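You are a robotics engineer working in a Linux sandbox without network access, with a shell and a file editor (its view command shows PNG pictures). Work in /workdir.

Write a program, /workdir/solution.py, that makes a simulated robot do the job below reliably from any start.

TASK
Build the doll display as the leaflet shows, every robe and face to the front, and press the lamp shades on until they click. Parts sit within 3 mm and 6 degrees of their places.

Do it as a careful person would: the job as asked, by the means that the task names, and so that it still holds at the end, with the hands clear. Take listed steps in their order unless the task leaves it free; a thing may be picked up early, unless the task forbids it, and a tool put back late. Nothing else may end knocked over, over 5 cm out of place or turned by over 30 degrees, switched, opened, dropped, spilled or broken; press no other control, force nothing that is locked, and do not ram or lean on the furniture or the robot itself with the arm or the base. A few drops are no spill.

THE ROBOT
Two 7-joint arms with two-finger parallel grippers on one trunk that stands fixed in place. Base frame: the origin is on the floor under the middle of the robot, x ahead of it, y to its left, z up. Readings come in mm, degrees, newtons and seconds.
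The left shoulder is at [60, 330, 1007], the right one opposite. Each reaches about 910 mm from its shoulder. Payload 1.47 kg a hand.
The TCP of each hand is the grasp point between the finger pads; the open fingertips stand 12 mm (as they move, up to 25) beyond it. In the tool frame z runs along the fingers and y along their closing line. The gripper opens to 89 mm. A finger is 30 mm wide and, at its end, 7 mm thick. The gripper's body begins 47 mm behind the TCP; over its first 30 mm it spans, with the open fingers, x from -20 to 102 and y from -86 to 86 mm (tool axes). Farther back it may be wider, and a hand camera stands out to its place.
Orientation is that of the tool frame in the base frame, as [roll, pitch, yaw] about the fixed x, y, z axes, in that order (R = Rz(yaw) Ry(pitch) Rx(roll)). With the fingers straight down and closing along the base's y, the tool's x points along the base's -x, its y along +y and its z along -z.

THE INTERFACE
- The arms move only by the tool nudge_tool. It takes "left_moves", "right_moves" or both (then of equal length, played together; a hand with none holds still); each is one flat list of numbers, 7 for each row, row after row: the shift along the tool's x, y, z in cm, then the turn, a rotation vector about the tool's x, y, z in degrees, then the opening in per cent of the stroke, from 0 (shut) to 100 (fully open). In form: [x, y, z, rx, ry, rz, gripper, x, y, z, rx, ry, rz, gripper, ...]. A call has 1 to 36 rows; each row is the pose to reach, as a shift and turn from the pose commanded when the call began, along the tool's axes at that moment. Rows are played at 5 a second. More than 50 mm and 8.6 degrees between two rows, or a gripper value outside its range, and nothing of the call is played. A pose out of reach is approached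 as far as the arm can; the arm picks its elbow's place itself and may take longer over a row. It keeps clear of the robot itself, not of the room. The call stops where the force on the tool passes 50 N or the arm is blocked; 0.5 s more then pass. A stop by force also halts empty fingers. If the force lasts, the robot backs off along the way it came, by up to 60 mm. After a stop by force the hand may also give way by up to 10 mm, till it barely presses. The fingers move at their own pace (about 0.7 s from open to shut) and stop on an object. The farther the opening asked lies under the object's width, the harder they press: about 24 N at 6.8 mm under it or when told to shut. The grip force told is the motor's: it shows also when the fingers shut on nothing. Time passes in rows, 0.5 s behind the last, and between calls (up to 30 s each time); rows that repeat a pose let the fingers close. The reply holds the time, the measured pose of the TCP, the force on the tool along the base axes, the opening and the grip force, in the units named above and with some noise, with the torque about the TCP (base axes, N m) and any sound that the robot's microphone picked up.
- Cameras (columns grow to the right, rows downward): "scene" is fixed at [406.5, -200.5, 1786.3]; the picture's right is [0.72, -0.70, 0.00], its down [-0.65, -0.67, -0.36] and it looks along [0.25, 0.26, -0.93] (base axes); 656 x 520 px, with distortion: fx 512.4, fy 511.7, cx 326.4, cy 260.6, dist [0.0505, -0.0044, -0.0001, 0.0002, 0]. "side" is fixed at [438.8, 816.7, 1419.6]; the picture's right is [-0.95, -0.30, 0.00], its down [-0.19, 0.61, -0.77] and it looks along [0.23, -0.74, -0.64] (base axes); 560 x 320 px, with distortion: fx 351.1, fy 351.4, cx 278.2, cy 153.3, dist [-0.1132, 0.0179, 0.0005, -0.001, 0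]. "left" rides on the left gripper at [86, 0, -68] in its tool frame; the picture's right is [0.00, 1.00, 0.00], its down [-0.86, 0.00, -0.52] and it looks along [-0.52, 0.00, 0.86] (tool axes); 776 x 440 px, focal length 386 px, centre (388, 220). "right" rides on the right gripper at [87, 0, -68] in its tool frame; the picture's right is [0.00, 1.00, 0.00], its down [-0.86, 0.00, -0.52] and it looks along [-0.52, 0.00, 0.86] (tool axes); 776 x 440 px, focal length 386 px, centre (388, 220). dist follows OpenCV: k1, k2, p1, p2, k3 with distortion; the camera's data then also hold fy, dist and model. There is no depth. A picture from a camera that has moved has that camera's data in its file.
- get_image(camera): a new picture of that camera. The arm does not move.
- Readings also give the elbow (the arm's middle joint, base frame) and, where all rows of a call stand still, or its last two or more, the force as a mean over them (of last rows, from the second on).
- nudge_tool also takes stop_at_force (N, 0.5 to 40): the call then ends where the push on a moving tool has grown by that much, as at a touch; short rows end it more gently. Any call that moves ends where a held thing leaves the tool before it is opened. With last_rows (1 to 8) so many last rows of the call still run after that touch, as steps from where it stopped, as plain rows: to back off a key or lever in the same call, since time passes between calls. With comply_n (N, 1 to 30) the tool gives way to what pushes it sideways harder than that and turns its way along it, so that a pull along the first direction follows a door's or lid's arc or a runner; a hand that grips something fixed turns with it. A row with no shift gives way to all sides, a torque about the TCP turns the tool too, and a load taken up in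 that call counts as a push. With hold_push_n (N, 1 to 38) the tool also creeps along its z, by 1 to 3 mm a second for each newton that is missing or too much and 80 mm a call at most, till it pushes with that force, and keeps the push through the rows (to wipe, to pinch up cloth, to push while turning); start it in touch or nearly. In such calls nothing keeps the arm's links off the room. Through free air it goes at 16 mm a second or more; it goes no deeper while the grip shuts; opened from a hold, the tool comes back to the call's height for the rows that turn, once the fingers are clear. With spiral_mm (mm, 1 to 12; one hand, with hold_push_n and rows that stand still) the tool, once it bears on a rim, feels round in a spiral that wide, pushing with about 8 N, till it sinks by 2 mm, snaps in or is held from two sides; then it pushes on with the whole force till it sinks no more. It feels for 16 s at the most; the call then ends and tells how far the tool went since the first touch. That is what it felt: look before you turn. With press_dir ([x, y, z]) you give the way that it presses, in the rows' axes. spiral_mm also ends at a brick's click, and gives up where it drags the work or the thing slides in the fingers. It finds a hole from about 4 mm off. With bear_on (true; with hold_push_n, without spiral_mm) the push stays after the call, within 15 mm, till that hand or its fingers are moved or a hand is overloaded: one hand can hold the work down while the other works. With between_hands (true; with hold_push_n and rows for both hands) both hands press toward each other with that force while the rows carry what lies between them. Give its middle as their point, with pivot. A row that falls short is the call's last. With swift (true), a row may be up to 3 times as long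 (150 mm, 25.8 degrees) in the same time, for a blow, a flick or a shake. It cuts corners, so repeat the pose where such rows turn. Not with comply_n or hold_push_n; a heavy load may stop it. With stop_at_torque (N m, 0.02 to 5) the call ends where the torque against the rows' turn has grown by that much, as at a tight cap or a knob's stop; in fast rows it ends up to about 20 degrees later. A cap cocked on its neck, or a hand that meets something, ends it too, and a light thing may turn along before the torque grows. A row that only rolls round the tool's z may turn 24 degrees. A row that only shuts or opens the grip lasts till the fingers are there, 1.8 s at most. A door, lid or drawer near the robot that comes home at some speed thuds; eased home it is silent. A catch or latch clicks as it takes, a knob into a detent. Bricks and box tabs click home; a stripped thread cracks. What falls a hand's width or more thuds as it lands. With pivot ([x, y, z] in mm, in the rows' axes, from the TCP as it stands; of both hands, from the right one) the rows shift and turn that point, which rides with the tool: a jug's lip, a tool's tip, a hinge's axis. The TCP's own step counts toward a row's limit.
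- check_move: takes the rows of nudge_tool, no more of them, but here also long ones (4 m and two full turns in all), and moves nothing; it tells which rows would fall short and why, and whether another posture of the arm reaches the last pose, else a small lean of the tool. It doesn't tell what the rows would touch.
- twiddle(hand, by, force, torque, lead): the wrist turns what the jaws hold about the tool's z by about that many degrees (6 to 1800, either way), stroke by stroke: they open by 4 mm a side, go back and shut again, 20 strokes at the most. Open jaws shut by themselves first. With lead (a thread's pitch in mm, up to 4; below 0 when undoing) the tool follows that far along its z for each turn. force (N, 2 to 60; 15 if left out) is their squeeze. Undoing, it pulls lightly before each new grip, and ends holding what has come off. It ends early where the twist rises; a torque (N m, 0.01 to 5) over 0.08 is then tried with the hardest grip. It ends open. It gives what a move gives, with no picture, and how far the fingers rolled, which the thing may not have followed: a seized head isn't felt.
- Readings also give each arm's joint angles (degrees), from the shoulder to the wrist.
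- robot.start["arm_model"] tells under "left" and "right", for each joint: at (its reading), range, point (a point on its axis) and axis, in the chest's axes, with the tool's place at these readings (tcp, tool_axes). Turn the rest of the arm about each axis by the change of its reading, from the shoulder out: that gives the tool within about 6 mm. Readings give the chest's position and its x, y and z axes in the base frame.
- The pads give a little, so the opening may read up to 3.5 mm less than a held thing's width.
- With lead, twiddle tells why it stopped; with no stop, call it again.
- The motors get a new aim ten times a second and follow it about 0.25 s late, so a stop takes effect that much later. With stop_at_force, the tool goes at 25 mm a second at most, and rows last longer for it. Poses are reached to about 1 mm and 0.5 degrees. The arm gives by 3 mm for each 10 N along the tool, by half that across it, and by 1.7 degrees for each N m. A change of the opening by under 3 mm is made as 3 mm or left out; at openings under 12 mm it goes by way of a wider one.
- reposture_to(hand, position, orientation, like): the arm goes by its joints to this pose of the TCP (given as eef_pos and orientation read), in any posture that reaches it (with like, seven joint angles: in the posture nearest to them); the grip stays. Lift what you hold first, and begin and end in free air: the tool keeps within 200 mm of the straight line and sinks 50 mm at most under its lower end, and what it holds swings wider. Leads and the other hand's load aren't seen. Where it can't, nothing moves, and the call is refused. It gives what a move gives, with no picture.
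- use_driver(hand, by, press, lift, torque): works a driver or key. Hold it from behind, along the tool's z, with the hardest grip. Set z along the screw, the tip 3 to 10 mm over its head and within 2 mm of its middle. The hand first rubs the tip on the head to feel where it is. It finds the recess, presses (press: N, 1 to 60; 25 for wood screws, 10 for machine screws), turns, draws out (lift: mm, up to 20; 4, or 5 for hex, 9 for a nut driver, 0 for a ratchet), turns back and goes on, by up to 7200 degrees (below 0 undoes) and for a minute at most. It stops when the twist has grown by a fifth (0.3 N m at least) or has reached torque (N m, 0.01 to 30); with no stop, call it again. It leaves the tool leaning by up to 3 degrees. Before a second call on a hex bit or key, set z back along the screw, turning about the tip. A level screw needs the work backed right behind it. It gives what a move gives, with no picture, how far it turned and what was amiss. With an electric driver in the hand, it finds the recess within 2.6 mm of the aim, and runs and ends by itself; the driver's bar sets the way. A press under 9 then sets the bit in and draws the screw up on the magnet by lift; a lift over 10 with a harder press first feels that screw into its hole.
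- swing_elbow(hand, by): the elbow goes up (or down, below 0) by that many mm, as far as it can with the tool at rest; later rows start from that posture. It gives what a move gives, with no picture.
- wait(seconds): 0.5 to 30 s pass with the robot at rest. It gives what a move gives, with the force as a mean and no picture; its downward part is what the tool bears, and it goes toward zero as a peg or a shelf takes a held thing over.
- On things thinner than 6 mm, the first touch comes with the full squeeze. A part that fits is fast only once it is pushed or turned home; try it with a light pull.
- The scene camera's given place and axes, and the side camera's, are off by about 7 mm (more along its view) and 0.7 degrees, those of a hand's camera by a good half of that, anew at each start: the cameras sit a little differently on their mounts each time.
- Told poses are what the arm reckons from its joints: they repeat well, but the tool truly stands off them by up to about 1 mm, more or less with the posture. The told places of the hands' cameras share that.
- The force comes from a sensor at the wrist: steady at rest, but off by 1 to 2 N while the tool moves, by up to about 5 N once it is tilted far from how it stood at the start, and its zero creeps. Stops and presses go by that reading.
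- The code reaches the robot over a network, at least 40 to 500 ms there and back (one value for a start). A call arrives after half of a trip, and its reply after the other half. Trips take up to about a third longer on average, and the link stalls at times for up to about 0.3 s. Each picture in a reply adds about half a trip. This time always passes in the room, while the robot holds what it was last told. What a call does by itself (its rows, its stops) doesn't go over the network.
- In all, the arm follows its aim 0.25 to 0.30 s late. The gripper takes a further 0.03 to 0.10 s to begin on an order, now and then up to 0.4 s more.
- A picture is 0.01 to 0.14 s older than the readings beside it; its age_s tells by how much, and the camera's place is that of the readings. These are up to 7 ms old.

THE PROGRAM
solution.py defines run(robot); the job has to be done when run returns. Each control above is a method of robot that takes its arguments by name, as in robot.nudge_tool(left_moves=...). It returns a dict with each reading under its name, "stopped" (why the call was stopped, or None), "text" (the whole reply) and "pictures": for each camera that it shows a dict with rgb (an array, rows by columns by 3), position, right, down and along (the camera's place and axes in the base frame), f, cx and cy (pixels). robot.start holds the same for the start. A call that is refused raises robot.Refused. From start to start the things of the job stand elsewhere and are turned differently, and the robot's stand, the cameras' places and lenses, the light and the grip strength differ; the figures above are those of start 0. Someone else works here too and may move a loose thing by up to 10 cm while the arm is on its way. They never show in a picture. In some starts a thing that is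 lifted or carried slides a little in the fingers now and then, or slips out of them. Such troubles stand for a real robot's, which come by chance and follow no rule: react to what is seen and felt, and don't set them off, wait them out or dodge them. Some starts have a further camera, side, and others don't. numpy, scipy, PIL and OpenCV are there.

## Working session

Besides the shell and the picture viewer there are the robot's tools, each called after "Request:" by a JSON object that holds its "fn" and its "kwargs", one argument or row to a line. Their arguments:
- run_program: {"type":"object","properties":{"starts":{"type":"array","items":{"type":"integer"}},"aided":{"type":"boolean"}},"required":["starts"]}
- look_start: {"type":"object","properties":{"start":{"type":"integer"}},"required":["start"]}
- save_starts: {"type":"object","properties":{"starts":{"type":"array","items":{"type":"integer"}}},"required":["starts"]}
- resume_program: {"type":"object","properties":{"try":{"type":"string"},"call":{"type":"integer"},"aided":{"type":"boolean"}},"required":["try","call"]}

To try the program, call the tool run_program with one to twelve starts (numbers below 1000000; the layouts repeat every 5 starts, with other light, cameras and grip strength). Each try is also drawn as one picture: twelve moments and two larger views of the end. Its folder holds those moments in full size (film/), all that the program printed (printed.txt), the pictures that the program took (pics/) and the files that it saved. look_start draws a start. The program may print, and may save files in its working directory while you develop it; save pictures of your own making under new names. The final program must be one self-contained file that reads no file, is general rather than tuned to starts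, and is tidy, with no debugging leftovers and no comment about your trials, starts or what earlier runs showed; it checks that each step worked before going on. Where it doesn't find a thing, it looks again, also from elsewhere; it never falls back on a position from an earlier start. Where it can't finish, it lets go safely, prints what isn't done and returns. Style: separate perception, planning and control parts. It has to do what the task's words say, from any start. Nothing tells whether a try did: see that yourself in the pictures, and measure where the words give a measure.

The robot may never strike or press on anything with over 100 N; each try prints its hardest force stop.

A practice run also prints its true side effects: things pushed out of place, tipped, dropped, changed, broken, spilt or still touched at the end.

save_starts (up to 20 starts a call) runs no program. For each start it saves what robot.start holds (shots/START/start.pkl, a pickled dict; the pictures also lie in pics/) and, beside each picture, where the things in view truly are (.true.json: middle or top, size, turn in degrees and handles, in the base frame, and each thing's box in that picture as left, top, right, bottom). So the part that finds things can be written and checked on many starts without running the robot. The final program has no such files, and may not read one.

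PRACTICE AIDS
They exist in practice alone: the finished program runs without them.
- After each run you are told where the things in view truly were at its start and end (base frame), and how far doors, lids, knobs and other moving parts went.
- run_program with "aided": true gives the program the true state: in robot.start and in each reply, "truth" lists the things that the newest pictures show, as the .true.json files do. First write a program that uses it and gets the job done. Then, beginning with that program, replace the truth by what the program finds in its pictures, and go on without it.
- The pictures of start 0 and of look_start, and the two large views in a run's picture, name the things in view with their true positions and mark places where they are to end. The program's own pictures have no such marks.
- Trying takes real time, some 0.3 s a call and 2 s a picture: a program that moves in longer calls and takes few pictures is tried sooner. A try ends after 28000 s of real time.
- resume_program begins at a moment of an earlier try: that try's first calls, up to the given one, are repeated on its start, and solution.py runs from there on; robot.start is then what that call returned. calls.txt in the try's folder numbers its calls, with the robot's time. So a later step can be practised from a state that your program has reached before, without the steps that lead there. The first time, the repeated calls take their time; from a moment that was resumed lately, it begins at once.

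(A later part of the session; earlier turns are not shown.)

```bash
cd /workdir; cat src/6_control.py
```

```text
# ------------------------------------------------------------------------------------------------ control

class Trouble(Exception):
    """Something isn't as planned; the step begins anew after a fresh look."""


def told_camera(picture):
    return Pose(picture['position'], Rotation.from_matrix(np.c_[picture['right'], picture['down'], picture['along']]).as_matrix())


class Arm:
    """One arm with its gripper and its camera."""

    def __init__(self, robot, hand):
        self.robot, self.hand, self.side = robot, hand, 1 if hand == 'left' else -1
        self.chain, self.opening, self.snapped = Chain(robot.start, hand), OPEN, False
        self.note(robot.start)
        self.mount = self.pose.inverse() @ told_camera(robot.start['pictures'][hand])
        self.parking = Pose((450, 400 * self.side, 1080), leaning(0, 20))

    def note(self, reply, aim=None):
        """Takes in the readings. The joints move in steps, so the commanded pose is reckoned mainly from the last aim."""
        self.pose = Pose(reply[f'{self.hand}_eef_pos'], rotation('xyz', *reply[f'{self.hand}_orientation']))
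        self.width, self.force = reply[f'{self.hand}_width'], np.array(reply[f'{self.hand}_contact_force'])
        self.joints = np.radians(reply[f'{self.hand}_joint angles'])
        self.snapped |= 'snap' in reply['text']
        reached = aim and not reply['stopped'] and np.linalg.norm(aim.p - self.pose.p) < 2.5 and np.linalg.norm(aim.turn_to(self.pose)) < 1
        self.commanded = aim.toward(self.pose, 0.3) if reached else self.pose
        return reply

    def rows(self, poses):
        steps = [self.commanded.inverse() @ pose for pose in poses]
        rows = [[*step.p / 10, *Pose().turn_to(step), 100 * self.opening / OPEN] for step in steps]
        return {f'{self.hand}_moves': np.ravel(rows).tolist()}

    def can_follow(self, poses):
        poses = poses[::-1][::1 + len(poses) // 30][::-1]
        return 'every row is in reach' in self.robot.check_move(**self.rows(poses))['text']

    def move(self, *goals, pace=30, rest=1, **options):
        """Goes straight from goal to goal, by pace mm a row at most; returns the last reply."""
        poses = [self.commanded]
        for goal in goals:
            last = poses[-1]
            count = int(max(np.linalg.norm(goal.p - last.p) / pace, np.linalg.norm(last.turn_to(goal)) / 6)) + 1
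            poses += [last.toward(goal, (k + 1) / count) for k in range(count)]
        poses = poses[1:] + poses[-1:] * rest
        for first in range(0, len(poses), 36):
            some = poses[first:first + 36]
            reply = self.note(self.robot.nudge_tool(**self.rows(some), **options), some[-1])
            if reply['stopped']:
                break
        return reply

    def set_fingers(self, opening):
        self.opening = opening
        self.move(rest=3)

    def swing_to(self, goal, q):
        """Goes to a pose by the joints, into a posture like q; tells whether it could."""
        try:
            orientation = Rotation.from_matrix(goal.R).as_euler('xyz', degrees=True)
            self.note(self.robot.reposture_to(hand=self.hand, position=goal.p.tolist(), orientation=orientation.tolist(),
                                              like=np.degrees(q).tolist()), goal)
        except self.robot.Refused:
            return False
        return True

    def aimed(self, target, distance, heading, tilt):
        """The tool pose from which the camera looks at a point."""
        camera = Pose(R=leaning(heading, tilt)) @ self.mount
        return Pose(target - distance * camera.R[:, 2] - camera.p, leaning(heading, tilt))

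    def look(self):
        return View(self.robot.get_image(camera=self.hand)['pictures'][self.hand], self.pose, self.mount, self.width)


class Builder:
    """Carries out the leaflet's steps and checks each of them."""
    # Where the left hand's camera looks to see its half of the table: x, y, distance, heading and tilt.
    STATIONS = [(590, 400, 400, 0, 31), (760, 380, 400, 10, 45), (620, 280, 390, -10, 52), (560, 150, 400, -15, 31),
                (720, 40, 360, -65, 35), (740, 100, 380, 5, 55)]
    # The same for a look at the display, with a point in the dais's frame.
    CLOSE_UPS = [((0, 70, 60), 260, -25, 60), ((0, -10, 60), 260, 0, 62), ((0, -70, 60), 260, 10, 60), ((50, 0, 120), 220, -10, 40)]
    PROBES = np.r_[np.zeros((2, 3)), ring(1.2, 0, count=4)[:-1], ring(2.2, 0, count=6)[:-1]]

    def __init__(self, robot):
        self.arms, self.scene = [Arm(robot, hand) for hand in ('left', 'right')], Scene()
        self.planner, self.attempts, self.searches = Planner(self.scene, self.arms), Counter(), 0

    # -- moving about

    def glide(self, arm, goal):
        """Takes the tool over the things to a pose, or to as near above it as is clear; tells whether it found a way."""
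        if np.linalg.norm(goal.p - arm.pose.p) < 3 and np.linalg.norm(arm.pose.turn_to(goal)) < 2:
            return True
        route = next(filter(arm.can_follow, self.planner.routes(arm, goal)), None)
        stopped = route and arm.move(*route)['stopped']
        if stopped:
            raise Trouble(stopped)
        return bool(route)

    def swing(self, arm, goal, posture):
        """Rises clear of everything and goes by the joints to above a pose, ready to come down in a posture."""
        chain, aloft = arm.chain, self.planner.aloft
        if arm.pose.p[2] < CRUISE - 10 and not any(self.glide(arm, aloft(arm, arm.pose, spare)) for spare in (15, 80, 160)):
            return
        goal = aloft(arm, goal)
        posture = next((q for q in (chain.follow(posture, goal), chain.solve(goal)) if q is not None), chain.SEED)
        for share in (0.5, 0.3, 0.3):
            if arm.swing_to(goal, posture):
                break
            between = arm.joints + share * (posture - arm.joints)
            arm.swing_to(aloft(arm, chain.forward(between)[0]), between)

    def park(self, arm):
        if np.linalg.norm(arm.pose.p - arm.parking.p) > 20 or np.linalg.norm(arm.pose.turn_to(arm.parking)) > 10:
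            self.swing(arm, arm.parking, None)
            if np.linalg.norm(arm.pose.p - arm.parking.p) > 20:
                self.glide(arm, arm.parking)

    def travel(self, arm, goal, posture=None, below=0):
        """Like glide, from anywhere, with the other arm out of the way.

        It arrives in an agile posture, or one like the given, in which the forearm has room to go so much below the goal.
        """
        self.park(self.arms[1 - self.arms.index(arm)])
        chain, terrain = arm.chain, Terrain(self.scene.bodies())
        arrival, wanted = chain.follow(arm.joints, goal), chain.follow(posture, goal)
        if wanted is None:
            wanted = chain.solve(goal)
        suits = arrival is not None
        if suits and wanted is not None and np.abs(arrival - wanted).max() > 0.05:
            alike = np.abs(arrival - wanted).max() < 0.25 or (posture is None and chain.agility(arrival) > 0.5 * chain.agility(wanted))
            suits = alike and terrain.admits(goal(chain.bulk(arrival)) - below * UP)
        if not (suits and self.glide(arm, goal)):
            self.swing(arm, goal, wanted)
            if not self.glide(arm, goal):
                raise Trouble('the hand found no way')

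    # -- looking round

    def visit(self, arm, stations):
        """Pictures from those of the tool poses that the hand can get to."""
        arm.opening, views = OPEN, []
        for station in stations:
            with suppress(Trouble):
                self.travel(arm, station, arm.chain.solve(station))
                arm.move()
                views.append(arm.look())
        return views

    def tour(self, arm):
        """Pictures of a hand's half of the table; each new search takes them from somewhere else."""
        shift, turn = (((0, 0), 0), ((30, 50), 25), ((-20, -50), -20))[self.searches % 3]
        return self.visit(arm, [arm.aimed(np.r_[(np.add(place, shift)) * (1, arm.side), TABLE], distance, (heading + turn) * arm.side, tilt)
                                for *place, distance, heading, tilt in self.STATIONS])

    def calibrate(self, arm):
        """Finds out how the camera sits on the hand; returns the pictures taken for it."""
        views = self.tour(arm)
        hand_view, dais = fingers_view(views), self.scene.dais
        arm.mount = hand_view.camera
        if self.scene.find(dais, [view.remounted(arm.mount) for view in views]):
            near = self.scene.best_views(dais.shape, dais.pose, [view.remounted(arm.mount) for view in views], 6)
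            arm.mount = MountFit(hand_view, dais.shape, dais.pose, near).mount
        return [view.remounted(arm.mount) for view in views]

    def inspect(self):
        """Looks the display over. What bears something and has no front can't have shifted by itself."""
        arm, dais = self.arms[0], self.scene.dais
        views = self.visit(arm, [arm.aimed(dais.pose(point), *way) for point, *way in self.CLOSE_UPS])
        for thing in [dais] + [part for part in self.scene.parts if part.kind.symmetry == 1 or len(self.scene.stack(part)) == 1]:
            if not self.scene.confirm(thing, views) and not self.scene.find(thing, views):
                thing.seated = False

    # -- handling

    def sight(self, thing, views, **slack):
        if not self.scene.track(thing, views, **slack):
            self.scene.respin(thing, views)
            if not self.scene.track(thing, views, **slack):
                thing.seated = False
                raise Trouble(f"the {thing.name} isn't where it was")

    def check_hold(self, arm, thing):
        if abs(arm.width - thing.kind.width) > 4:
            thing.put(thing.pose, None)
            raise Trouble("it isn't in the fingers")

    def plan(self, thing, back=False):
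        transfer = Transfer(thing.base, None, thing.local.inverse(), *thing.origin, 0) if back else self.planner.transfer(thing)
        if transfer is None:
            raise Trouble('no grip suits it')
        return transfer

    def hover(self, thing):
        """Brings a hand over a thing, ready to take it, and looks at it from there; returns the transfer."""
        kind, transfer = thing.kind, self.plan(thing)
        for _ in range(3):
            arm, before = transfer.arm, thing.pose
            goal = before @ transfer.grip
            arm.opening, below = gape(kind), thing.top + 35 - goal.p[2]
            self.travel(arm, goal.shifted(below * UP), transfer.posture, below)
            views = [arm.look()]
            self.scene.respin(thing, views)
            self.sight(thing, views)
            if np.linalg.norm(thing.pose.p - before.p) < 4 and np.linalg.norm(before.turn_to(thing.pose)) < 8:
                return transfer
            transfer = self.plan(thing)
        raise Trouble("it can't be made out")

    def grip(self, thing, transfer):
        """Brings the open fingers down round a thing, centres them on it and shuts them."""
        arm, goal = transfer.arm, thing.pose @ transfer.grip
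        arm.move(goal.shifted((thing.top + 28 - goal.p[2]) * UP))
        arm.move(goal, pace=5, stop_at_force=3)
        if arm.pose.p[2] > goal.p[2] + 2.5:
            raise Trouble('the fingers met something')
        self.sight(thing, [arm.look()], reach=1.5, rise=0.3)
        arm.move(thing.pose @ transfer.grip, rest=3)
        arm.snapped, unloaded = False, arm.force[2]
        arm.set_fingers(0)
        self.check_hold(arm, thing)
        return unloaded

    def pick(self, thing, transfer):
        """Grips a thing, rights it so that it doesn't bind in its seat, and lifts it. The weight tells if the seat comes along."""
        arm, unloaded = transfer.arm, self.grip(thing, transfer)
        base, pose = thing.base, thing.pose
        righted = arm.commanded.turned((pose.tilt < 10) * np.degrees(np.cross(pose.R[:, 2], UP)), pose(thing.kind.entry / 2 * UP))
        thing.origin = base, thing.local
        thing.put(pose, arm)
        reply = arm.move(righted, righted.shifted((thing.kind.entry + 8) * UP), pace=4, rest=3, stop_at_force=15)
        self.check_hold(arm, thing)
        if base and (reply['stopped'] or unloaded - arm.force[2] > sum(part.kind.weight for part in self.scene.stack(thing)) + 0.7):
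            arm.move(righted, pace=2, stop_at_force=5)
            arm.set_fingers(gape(thing.kind))
            thing.put(pose, base)
            raise Trouble("it didn't come free")
        thing.clicked = False

    def sight_held(self, arm, thing):
        view = arm.look()
        self.check_hold(arm, thing)
        if not self.scene.track_held(thing, view):
            self.scene.respin(thing, [view])
            if not self.scene.track_held(thing, view):
                raise Trouble("it can't be made out in the fingers")
        view.riders += self.scene.load(thing, thing.pose)
        return view

    def aim(self, arm, thing, back):
        """Brings a held thing over its place, and looks at both on the way in; returns the transfer."""
        transfer, views = self.plan(thing, back), []
        for _ in range(5):
            below = thing.kind.entry - transfer.sink + 6
            goal = (transfer.target @ transfer.grip).shifted(below * UP)
            self.travel(arm, goal if views else goal.shifted(40 * np.cross(goal.R[:, 1], UP)), below=below)
            if views:
                arm.move(goal, pace=5, stop_at_force=3)
            views.append(self.sight_held(arm, thing))
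            if transfer.base:
                self.sight(transfer.base, views)
            transfer = self.plan(thing, back)
            way = goal.inverse() @ (transfer.target @ transfer.grip).shifted((thing.kind.entry - transfer.sink + 6) * UP)
            distance = np.linalg.norm(way.p) + np.linalg.norm(Pose().turn_to(way))
            if distance > 40:
                views = []
            elif distance < 6 and len(views) > 1:
                return transfer
        raise Trouble("it can't be lined up with its place")

    def place(self, thing, back=False):
        """Carries a held thing to its place, or back, and sets it down. Where it meets a rim, it tries again close by."""
        arm = thing.base
        self.sight_held(arm, thing)
        for offset in self.PROBES:
            transfer = self.aim(arm, thing, back)
            if self.insert(arm, thing, (transfer.target @ transfer.grip).shifted(offset), transfer.sink):
                break
        else:
            raise Trouble("it didn't go in")
        self.check_hold(arm, thing)
        thing.put(thing.pose.shifted(-transfer.sink * UP), transfer.base)
        self.release(arm, thing)

    def insert(self, arm, thing, goal, sink):
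        """Lowers the tool till the held thing bears or may sink; tells whether it has entered its seat, and rises again if not."""
        entry = thing.kind.entry - sink
        arm.move(Pose((*goal.p[:2], arm.commanded.p[2]), goal.R), goal.shifted((entry + 4) * UP), pace=3)
        arm.move(goal.shifted(-12 * UP) if sink < 1 else goal, pace=1.2, stop_at_force=6)
        if arm.pose.p[2] < goal.p[2] + entry - min(4, entry / 2):
            return True
        arm.move(arm.pose.shifted(8 * UP), pace=4)
        return False

    def click(self, arm, shade):
        """Pushes a gripped shade down, harder and harder till it snaps. Under load the tool yields forward, so it aims a little back."""
        start = arm.commanded
        way = start.R.T @ (0.12 * np.cross(start.R[:, 1], UP) - UP)
        for force in (16, 20, 24, 28):
            if not arm.snapped:
                arm.move(rest=10, hold_push_n=force, press_dir=unit(way).tolist())
        shade.clicked |= arm.snapped
        arm.move(start.shifted(-1.5 * arm.snapped * UP), pace=3)

    def release(self, arm, thing):
        if thing.kind is SHADE and thing.entered:
            self.click(arm, thing)
        self.withdraw(arm, thing)

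    def withdraw(self, arm, thing):
        """Opens the fingers, rises and looks how a thing stands."""
        arm.set_fingers(gape(thing.kind))
        arm.move(Pose((*arm.commanded.p[:2], thing.top + 35), arm.commanded.R), pace=10)
        self.check_stand(thing, [arm.look()])

    def check_stand(self, thing, views):
        """Measures whether a thing leans. A leaf's foot is bound to its slot, and its neighbours may have been brushed."""
        if thing.kind is not LEAF or thing.base is None:
            return self.sight(thing, views, lean=3)
        self.sight(thing, views, reach=0.5, rise=0.05)
        for other in self.scene.parts:
            if other.kind is LEAF and other.entered and 0 < np.linalg.norm(other.pose.p - thing.pose.p) < 100:
                self.scene.track(other, views, reach=0.2, rise=0.05)

    def touch_up(self, thing):
        """With the shut fingers, pushes the top of a tipped leaf back over its foot, or presses a part that sticks lightly home."""
        upper = max(self.scene.stack(thing), key=lambda part: part.top)
        crest, aimed = upper.shape.height * UP, upper.home(upper.shape.height * UP)
        arm, posture, touch = self.planner.touch(aimed)
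        arm.opening = gape(upper.kind)
        self.travel(arm, touch.shifted(30 * UP), posture, 30)
        self.check_stand(thing, [arm.look()])
        if thing.done and thing.pose.tilt < UPRIGHT / 2:
            return
        arm.set_fingers(0)
        if thing.kind is LEAF and thing.seated:
            overhang = (thing.pose(crest) - thing.home(crest)) * (1, 1, 0)
            end = touch.shifted(thing.home(crest) - aimed + 8 * unit(overhang) - 4 * UP)
            start = end.shifted(overhang + 4 * unit(overhang))
            arm.move(start.shifted(30 * UP), start, pace=5, stop_at_force=4)
            arm.move(end, pace=0.8, rest=3, stop_at_force=4)
        else:
            touch = touch.shifted(upper.pose(crest) - aimed)
            arm.move(touch.shifted(25 * UP), touch.shifted(-(thing.kind.entry + 6) * UP), pace=1.5, stop_at_force=4)
        arm.move(arm.commanded.shifted(30 * UP), pace=5)
        thing.put(Pose.upright(thing.home.p, thing.pose.yaw), thing.base)
        self.withdraw(arm, thing)

    def shove(self, thing):
        """Pushes a fallen thing that can't be gripped into the open."""
        push = self.planner.shove(thing)
        if push is None:
            raise Trouble('no grip suits it')
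        arm, posture, start, end = push
        arm.opening, below = 0, thing.top + 35 - start.p[2]
        self.travel(arm, start.shifted(below * UP), posture, below)
        if not arm.move(start, pace=5, stop_at_force=3)['stopped']:
            arm.move(end, pace=4, stop_at_force=3)
        arm.move(arm.commanded.toward(start, 0.2), arm.commanded.toward(start, 0.2).shifted(below * UP), pace=8)
        self.recover()

    def put_back(self, thing):
        """Returns a held thing to where it was taken from; by feel alone if it can't be done by sight."""
        with suppress(Trouble):
            self.place(thing, back=True)
        if thing.held:
            arm, transfer = thing.base, self.plan(thing, back=True)
            goal = transfer.target @ transfer.grip
            self.travel(arm, goal.shifted(30 * UP))
            arm.move(goal.shifted(-15 * UP), pace=1.5, stop_at_force=5)
            thing.put(thing.pose, transfer.base)
            self.withdraw(arm, thing)

    # -- the job

    def next_part(self):
        """The first part that isn't done. One that is in its seat and just doesn't get any better is passed over."""
        return next((thing for thing in self.scene.parts if not thing.done and not (thing.entered and self.attempts[thing] >= 9)), None)

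    def advance(self, thing):
        """Does what a part needs next."""
        for other in self.scene.parts:
            if other.held and other is not thing:
                self.put_back(other)
        if not thing.known:
            raise Trouble("it wasn't seen")
        if thing.held:
            return self.place(thing) if self.attempts[thing] % 3 else self.put_back(thing)
        if thing.entered and thing.kind is not SHADE and (not thing.seated or thing.pose.tilt > UPRIGHT):
            return self.touch_up(thing)
        if thing.base is None and not self.planner.transfer(thing):
            return self.shove(thing)
        transfer = self.hover(thing)
        if thing.done:
            return
        if thing.entered and thing.kind is SHADE:
            self.grip(thing, transfer)
            return self.release(transfer.arm, thing)
        self.pick(thing, transfer)
        self.place(thing)

    def recover(self):
        """Takes the hands clear and looks at everything anew."""
        for arm in self.arms:
            held = self.scene.held_by(arm)
            if held and abs(arm.width - held.kind.width) > 4:
                held.put(held.pose, None)
            if not self.scene.held_by(arm):
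                arm.set_fingers(min(OPEN, arm.width + 8) if arm.opening == 0 else arm.opening)
                arm.move(arm.commanded.shifted(np.clip(TABLE + 130 - arm.pose.p[2], 0, 60) * UP), pace=5, stop_at_force=8)
        self.scene.update([view for arm in self.arms if not self.scene.held_by(arm) for view in self.tour(arm)])
        self.searches += 1

    def begin(self):
        self.scene.update([view for arm in self.arms for view in self.calibrate(arm)])

    def assemble(self):
        """Works through the leaflet; tells whether it got to the end."""
        while thing := self.next_part():
            if self.attempts[thing] >= 14:
                return False
            self.attempts[thing] += 1
            try:
                self.advance(thing)
            except Trouble as trouble:
                print(f'{thing.name}: {trouble}')
                self.recover()
        return True

    def build(self):
        self.begin()
        for _ in range(3):
            if not self.assemble():
                break
            self.inspect()
            if not self.next_part():
                break
        for thing in self.scene.parts:
            if thing.held:
                with suppress(Trouble):
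                    self.put_back(thing)
            if not thing.done:
                print(f'Not done: {thing.name}')
        for arm in self.arms:
            with suppress(Trouble):
                self.park(arm)


def run(robot):
    Builder(robot).build()
```

```bash
cd /workdir; cat src/5_plan.py
```

```text
# ------------------------------------------------------------------------------------------------ planning

OPEN = 88.8
CRUISE = TABLE + 250  # a hand at this height is clear of all things


class Chain:
    """Kinematics of one arm, from the model that the robot tells."""
    REACH = 644
    EASE = np.array([0.15, 0.15, 0.7, 0.0, 1.0, 0.1, 0.25])
    SEED = np.radians([0, 20, 0, 110, 0, 30, 0])
    # The wrist and the forearm as balls, whose centres lie so far along the sixth and the fifth joint's axes.
    BALLS = np.array([(-15, 0), (25, 0), (62, 0), (65, 45), (68, 90), (58, 130), (35, 170), (12, 205), (0, 240)])

    def __init__(self, start, hand):
        model = start['arm_model'][hand]
        chest, axes = np.array(start['chest position']), np.array(start['chest axes']).T
        self.at = np.radians(model['at'])
        self.points = np.array(model['point']) @ axes.T + chest
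        self.axes = unit(np.array(model['axis']) @ axes.T)
        self.tool = Pose(axes @ np.array(model['tcp']) + chest,
                         Rotation.from_matrix(axes @ np.array(model['tool_axes']).T).as_matrix())
        self.low, self.high = np.radians(model['range']).T
        self.low[3] = np.radians(28)
        self.cross = [np.cross(np.eye(3), axis) for axis in self.axes]

    def forward(self, q):
        """The tool's pose, and each joint's point and axis, at joint angles q (radians)."""
        R, t, points, axes = np.eye(3), np.zeros(3), [], []
        for point, axis, cross, angle in zip(self.points, self.axes, self.cross, q - self.at):
            points.append(R @ point + t)
            axes.append(R @ axis)
            turn = np.eye(3) + np.sin(angle) * cross + (1 - np.cos(angle)) * cross @ cross
            R, t = R @ turn, R @ (point - turn @ point) + t
        return Pose(t, R) @ self.tool, np.array(points), np.array(axes)

    def bulk(self, q):
        """Points on the wrist and the forearm, in the tool frame."""
        tool, points, axes = self.forward(q)
        centres = points[5] + self.BALLS @ [axes[5], axes[4] * np.sign(axes[4] @ (points[3] - points[5]))]
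        return tool.inverse()(centres[:, None] + 45 * FACINGS).reshape(-1, 3)

    def linearise(self, q, goal):
        """By how much the tool misses a goal (a degree counts as 5 mm), and how the joints move it."""
        tool, points, axes = self.forward(q)
        return np.r_[goal.p - tool.p, 5 * tool.turn_to(goal)], np.r_[np.cross(axes, tool.p - points).T, np.degrees(5) * axes.T]

    def agility(self, q):
        """How readily the tool moves in its most sluggish direction, in mm for a radian."""
        return np.linalg.svd(self.linearise(q, self.tool)[1], compute_uv=False)[-1]

    def strain(self, q):
        """Residuals that grow with an awkward posture, and their slopes."""
        margin = np.radians([25, 20, 25, 14, 25, 20, 25])
        over = np.maximum(q - self.high + margin, 0) + np.minimum(q - self.low - margin, 0)
        return np.r_[self.EASE * q, 6 * over], np.r_[np.diag(self.EASE), np.diag(6. * (over != 0))]

    def stretch(self, p, R):
        """The least distance from the shoulder to the wrist that tool poses allow."""
        x, y, z = np.einsum('...ji,...j->i...', R, self.points[0] - p)
        return np.hypot(np.hypot(x, y) - 76, z + 247)

    def solve(self, goal):
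        """The least awkward posture for a tool pose, or None."""
        if self.stretch(goal.p, goal.R) > self.REACH:
            return None
        q = self.SEED
        for _ in range(50):
            miss, slopes = self.linearise(q, goal)
            strain, bend = self.strain(q)
            damping = (0.3 + 2 * np.linalg.norm(miss)) * np.eye(7)
            step = np.linalg.solve(slopes.T @ slopes + bend.T @ bend + damping, slopes.T @ miss - bend.T @ strain)
            size = np.abs(step).max()
            q = np.clip(q + step * min(1, 0.25 / size), self.low, self.high)
            if size < 2e-3:
                break
        return q if np.linalg.norm(miss) < 1 else None

    def follow(self, q, goal):
        """The posture in which the arm arrives when rows lead its tool straight to a goal; None if it doesn't."""
        if q is None:
            return None
        start = self.forward(q)[0]
        steps = int(np.linalg.norm(self.linearise(q, goal)[0]) / 20) + 2
        for share in np.minimum(np.arange(1, steps + 3) / steps, 1):
            miss, slopes = self.linearise(q, start.toward(goal, share))
            q = q + slopes.T @ np.linalg.solve(slopes @ slopes.T + 4 * np.eye(6), miss)
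            if np.any(q < self.low) or np.any(q > self.high - 0.1):
                return None
        return q if np.linalg.norm(miss) < 1 else None


def gape(kind):
    """The opening at which the fingers come to a thing and leave it."""
    return min(OPEN, kind.girth + 9)


def grips_for(kind, bites, tilts):
    """The tool's poses in a thing's frame, at spin zero."""
    return [Pose((-near, 0, height), leaning(0, tilt)) @ Pose((corner * (inset - 15), 0, inset + 1 - fingertip(kind.width)))
            for height, near, corner, inset in bites for tilt in tilts]


def pointing(point, R):
    """The tool's pose at which the lower corner of the shut fingers lies at a point."""
    tips = hand_cloud(0, False)
    return Pose(point - R @ (tips[np.argmin(tips @ R[2])] * (1, 0, 1)), R)


@dataclass
class Transfer:
    """An arm, its posture and its tool's pose in the thing's frame as it grips; where the thing is let go, and how far it then sinks."""
    arm: object
    posture: np.ndarray
    grip: Pose
    base: object
    local: Pose
    sink: float

    @property
    def target(self):
        return located(self.base, self.local)


class Planner:
    """Chooses grips, resting places and ways through the air."""
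    ROOM_MERIT = np.array([-np.inf, 0, 3, 5, 6, 6.5])

    def __init__(self, scene, arms):
        self.scene, self.arms = scene, arms

    def rate(self, kind, pose, grips, terrain):
        """How well each arm could hold a thing at a pose, by arm, spin and grip."""
        spins = pose.R @ rotation('xyz', 0, 0, np.arange(SPINS) * 360 / SPINS)
        R = spins[:, None] @ np.array([grip.R for grip in grips])
        p = pose.p + np.array([grip.p for grip in grips]) @ spins.transpose(0, 2, 1)
        stretch = np.array([arm.chain.stretch(p, R) for arm in self.arms])
        tilt, heading = np.degrees(np.arcsin(R[..., 2, 0].clip(-1, 1))), np.arctan2(R[..., 0, 1], -R[..., 1, 1])
        merit = -np.abs(tilt - kind.tilt) / 8 - heading ** 2 / 2 - np.maximum(stretch - 590, 0) / 15 - 40 * R[..., 2, 1] ** 2
        merit[(stretch > Chain.REACH - 4) | (np.abs(R[..., 2, 1]) > 0.45) | (R[..., 2, 2] > 0.1) | (tilt < -36)] = -np.inf
        usable = np.isfinite(merit).any(0)
        cloud = np.r_[hand_cloud(gape(kind)), hand_cloud(kind.width, False)]
        if usable.any():
            clouds = cloud @ R[usable].transpose(0, 2, 1).astype(np.float32) + p[usable, None].astype(np.float32)
            merit[:, usable] += self.ROOM_MERIT[terrain.room(clouds)]
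        return merit

    def posture(self, chain, start, end, terrain):
        """The posture at one tool pose from which the arm gets on best to another, with a cost; (inf, None) without any."""
        def clear(*postures):
            return all(q is not None and terrain.admits(pose(chain.bulk(q))) for q, pose in zip(postures, (start, end)))

        first, last = chain.solve(start), chain.solve(end)
        if not clear(first, last):
            return np.inf, None
        options = [(6, first)]
        for pair in (first, chain.follow(first, end)), (chain.follow(last, start), last):
            if clear(*pair):
                options.append((max(0, 65 - min(map(chain.agility, pair))) / 8, pair[0]))
        return min(options, key=lambda option: option[0])

    def free_spots(self, thing, R, terrain):
        """Poses for a thing, turned by R, at places on the table with room round them; the handiest first."""
        start, shape = located(*thing.origin) if thing.held else thing.pose, thing.shape
        points, normals, _ = shape.spots
        footprint = np.r_[points, points + 25 * normals] @ R.T * (1, 1, 0) + 12.5 * UP
        middle, foot = R @ shape.centre * (1, 1, 0), (shape.points @ R[2]).min() * UP
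        spots = [np.array([x, y, TABLE]) for x in range(560, 760, 30) for y in range(-420, 520, 30)]
        spots = [spot for spot in spots if terrain.lift(spot - middle + footprint) < 0]
        spots.sort(key=lambda spot: np.hypot(2 * (spot[0] - 580), spot[1] - (thing.home.p[1] + start.p[1]) / 2))
        return [Pose(spot - middle - foot, R) for spot in spots]

    def destinations(self, thing, terrain):
        """Groups of places for a thing, as (base, pose, cost of each turn about its axis), the better groups first.

        Where the fingers have no room at its home, it may be let go part of the way in; a leaf between two others then leans
        forward. Failing that, it goes to where it can be gripped anew: upright or, at last, lying so that it can be stood up.
        """
        turns, kind, home = np.abs(wrap(np.arange(SPINS), SPINS)), thing.kind, thing.home
        right = np.where(np.arange(SPINS) % (SPINS // kind.symmetry) == 0, 0, np.inf)
        yield [(thing.support, home, right)]
        if kind is LEAF:
            yield [(thing.support, home @ Pose((0.3, 0, 7), rotation('xyz', 0, -lean, 0)), right + lean) for lean in (3, 4, 5)]
        else:
            yield [(thing.support, home.shifted(height * UP), right + 2 * height) for height in (2, kind.entry / 2)]
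        places = [] if kind.keyed else [(thing.support, home, 0.5 * turns)]
        if thing.holder:
            places += [(thing.holder, Pose.upright(hole.p, hole.yaw if kind.keyed else home.yaw), right if kind.keyed else 0.5 * turns)
                       for hole in self.scene.free_holes(thing)]
        else:
            places += [(None, spot, 0.5 * turns) for spot in self.free_spots(thing, home.R, terrain)[:9:3]]
        yield places
        grips, (every, first, _) = grips_for(kind, kind.flanks, range(50, 95, 5)), kind.sides
        spots = [spot for heading in range(0, 360, 60) for spot in self.free_spots(thing, rotation('ZY', heading, 90), terrain)[:24:6]]
        merits = np.array([self.rate(kind, pose, grips, terrain)[:, first::every].max(1) for pose in spots + [pose for _, pose, _ in places]])
        merits = np.max(merits[:len(spots)] + merits[len(spots):].max(0, initial=-np.inf), axis=(1, 2))
        yield [(None, spots[k], np.full(SPINS, -merits[k])) for k in np.argsort(merits)[-6:]]

    def holds(self, thing, terrain):
        """The grips by which a thing may be taken where it is, and their merits by arm, spin and grip."""
        kind, pose = thing.kind, thing.pose
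        bites, tilts = (kind.bites, range(-45, 70, 5)) if pose.tilt < 30 else (kind.flanks, range(-180, 180, 5))
        grips, (every, first, cost) = grips_for(kind, bites, tilts), kind.sides
        merit = self.rate(kind, pose, grips, terrain) - 2.5 * np.repeat(np.arange(len(bites)), len(tilts))
        merit[:, np.arange(SPINS) % every != first] -= cost
        usable = np.flatnonzero(np.isfinite(merit).any((0, 1)))
        return [grips[k] for k in usable], merit[..., usable]

    def transfer(self, thing):
        """The best way to bring a thing home or, where that can't be done in one go, nearer to it; None if there is none."""
        kind, terrain = thing.kind, Terrain(self.scene.bodies(thing, bearing=False))
        if thing.held:
            grips, take = [thing.local.inverse()], np.full((len(self.arms), SPINS, 1), -np.inf)
            take[self.arms.index(thing.base), 0] = 0
        else:
            grips, take = self.holds(thing, terrain)
        for places in filter(None, self.destinations(thing, terrain) if grips else []):
            gives = [self.rate(kind, pose, grips, terrain) for _, pose, _ in places]
            merit = np.array([[take + np.roll(give, -turn, axis=1) - cost for turn, cost in enumerate(costs)]
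                              for give, (_, _, costs) in zip(gives, places)])
            best, found = -np.inf, None
            for index in np.argsort(-merit, axis=None)[:40]:
                if merit.flat[index] <= best:
                    break
                place, turn, arm, spin, grip = np.unravel_index(index, merit.shape)
                (base, pose, _), arm = places[place], self.arms[arm]
                grip = Pose.upright((0, 0, 0), spin * 360 / SPINS) @ grips[grip]
                target = pose @ Pose.upright((0, 0, 0), turn * 360 / SPINS)
                cost, posture = self.posture(arm.chain, (target if thing.held else thing.pose) @ grip, target @ grip, terrain)
                if merit.flat[index] - cost > best:
                    best = merit.flat[index] - cost
                    sink = target.p[2] - thing.home.p[2] if base is thing.support else 0
                    found = Transfer(arm, posture, grip, base, base.pose.inverse() @ target if base else target, sink)
            if found:
                return found
        return None

    def touch(self, point):
        """An arm, its posture and the tool's pose at which the shut fingers touch a point of the display."""
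        terrain, tool = Terrain(self.scene.bodies()), pointing(point, leaning(self.scene.dais.pose.yaw, 45))
        options = [(arm, *self.posture(arm.chain, tool.shifted(30 * UP), tool, terrain)) for arm in self.arms]
        arm, _, posture = min(options, key=lambda option: option[1] + np.linalg.norm(option[0].pose.p - point) / 100)
        return arm, posture, tool

    def shove(self, thing):
        """An arm, its posture and the tool's poses between which the shut fingers push a fallen thing into the open, or None."""
        others, itself = Terrain(self.scene.bodies(thing, bearing=False)), Terrain([(thing.shape, thing.pose)])
        body, hand = thing.pose(thing.shape.spots[0]), hand_cloud(0)
        middle, low, shares = body.mean(0), body[:, 2].min(), np.linspace(0, 1, 9)[:, None, None]
        around = middle + np.concatenate([ring(thing.shape.radius + gap, 0, count=24) for gap in (5, 20, 35)])

        def openness(way):
            return np.mean(others.height(around + way) == TABLE) - abs(middle[0] + way[0] - 620) / 400

        ways = [way for length in (25, 50, 90) for way in ring(length, 0, count=24)[:-1]
                if middle[0] + way[0] > 560 and openness(way) > openness(0 * way) and others.room(body + shares[1:] * way + 2 * UP).all()]
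        for way in sorted(ways, key=openness, reverse=True):
            for heading, tilt in product((0, 45, -45, 90, -90), (10, 30, 50)):
                tool = pointing(np.r_[middle[:2], low + 0.4 * (middle[2] - low) + 0.5], leaning(heading, tilt))
                backs = np.arange(12, 130, 4)
                back = backs[np.argmax(itself.room(tool(hand) - backs[:, None, None] * unit(way)) >= 3)]
                start, end = tool.shifted(-back * unit(way)), tool.shifted(way - (back - 5) * unit(way))
                if itself.room(start(hand)) >= 3 and np.all(others.room(start(hand) + shares * (end.p - start.p)) >= 2):
                    for arm in sorted(self.arms, key=lambda arm: -arm.side * middle[1]):
                        cost, posture = self.posture(arm.chain, start, end, others)
                        if cost < 6:
                            return arm, posture, start, end
        return None

    def routes(self, arm, goal):
        """Ways over the things to a tool pose, or to as near above it as is clear; low and short ways first."""
        held = self.scene.held_by(arm)
        terrain, cloud = Terrain(self.scene.bodies()), hand_cloud(round(arm.width))
        if held:
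            cloud = np.concatenate([cloud] + [pose(points) for shape, pose in self.scene.load(held, held.local)
                                              for points in (shape.points[::3], shape.spots[0])])
        start, arrival, routes = arm.pose, arm.chain.follow(arm.joints, goal), []
        clouds = [np.r_[cloud, arm.chain.bulk(q)] for q in np.linspace(arm.joints, arm.joints if arrival is None else arrival, 9)]
        detours = [(x, y) for x in (580, 650) for y in range(-250, 450, 130)] if held else []
        for via in [(start.p[:2] + goal.p[:2]) / 2] + detours:
            corners = np.array([start.p[:2], via, goal.p[:2]])
            along = np.r_[0, np.cumsum(np.linalg.norm(np.diff(corners, axis=0), axis=1) + 1e-3)]
            shares = np.linspace(0, 1, 2 + int(max(along[-1] / 22, np.linalg.norm(start.turn_to(goal)) / 5)))
            poses = [start.toward(goal, share) for share in shares]
            for pose, share in zip(poses, shares):
                pose.p[:2] = [np.interp(share * along[-1], along, coordinate) for coordinate in corners.T]
            z = maximum_filter1d([pose.p[2] + terrain.lift(pose(clouds[round(8 * share)])) for pose, share in zip(poses, shares)], 3)
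            z[0], z[-1] = max(z[0], start.p[2]), max(z[-1], goal.p[2])
            z = np.maximum(np.minimum(np.maximum.accumulate(z), np.maximum.accumulate(z[::-1])[::-1]), np.linspace(z[0], z[-1], len(z)))
            routes.append((z.mean() + 0.15 * along[-1], [Pose((*pose.p[:2], height), pose.R) for pose, height in zip(poses, z)]))
        return [route for _, route in sorted(routes, key=lambda entry: entry[0])[:3]]

    def aloft(self, arm, pose, spare=15):
        """A tool pose over the given one that is clear of everything and leaves some of the reach to spare."""
        held = self.scene.held_by(arm)
        pose = Pose((*pose.p[:2], max(pose.p[2], CRUISE + (held.shape.height if held else 0))), pose.R)
        for _ in range(30):
            if arm.chain.stretch(pose.p, pose.R) > Chain.REACH - spare:
                pose = pose.shifted(10 * unit((arm.chain.points[0] - pose.p) * (1, 1, 0)))
        return pose
```

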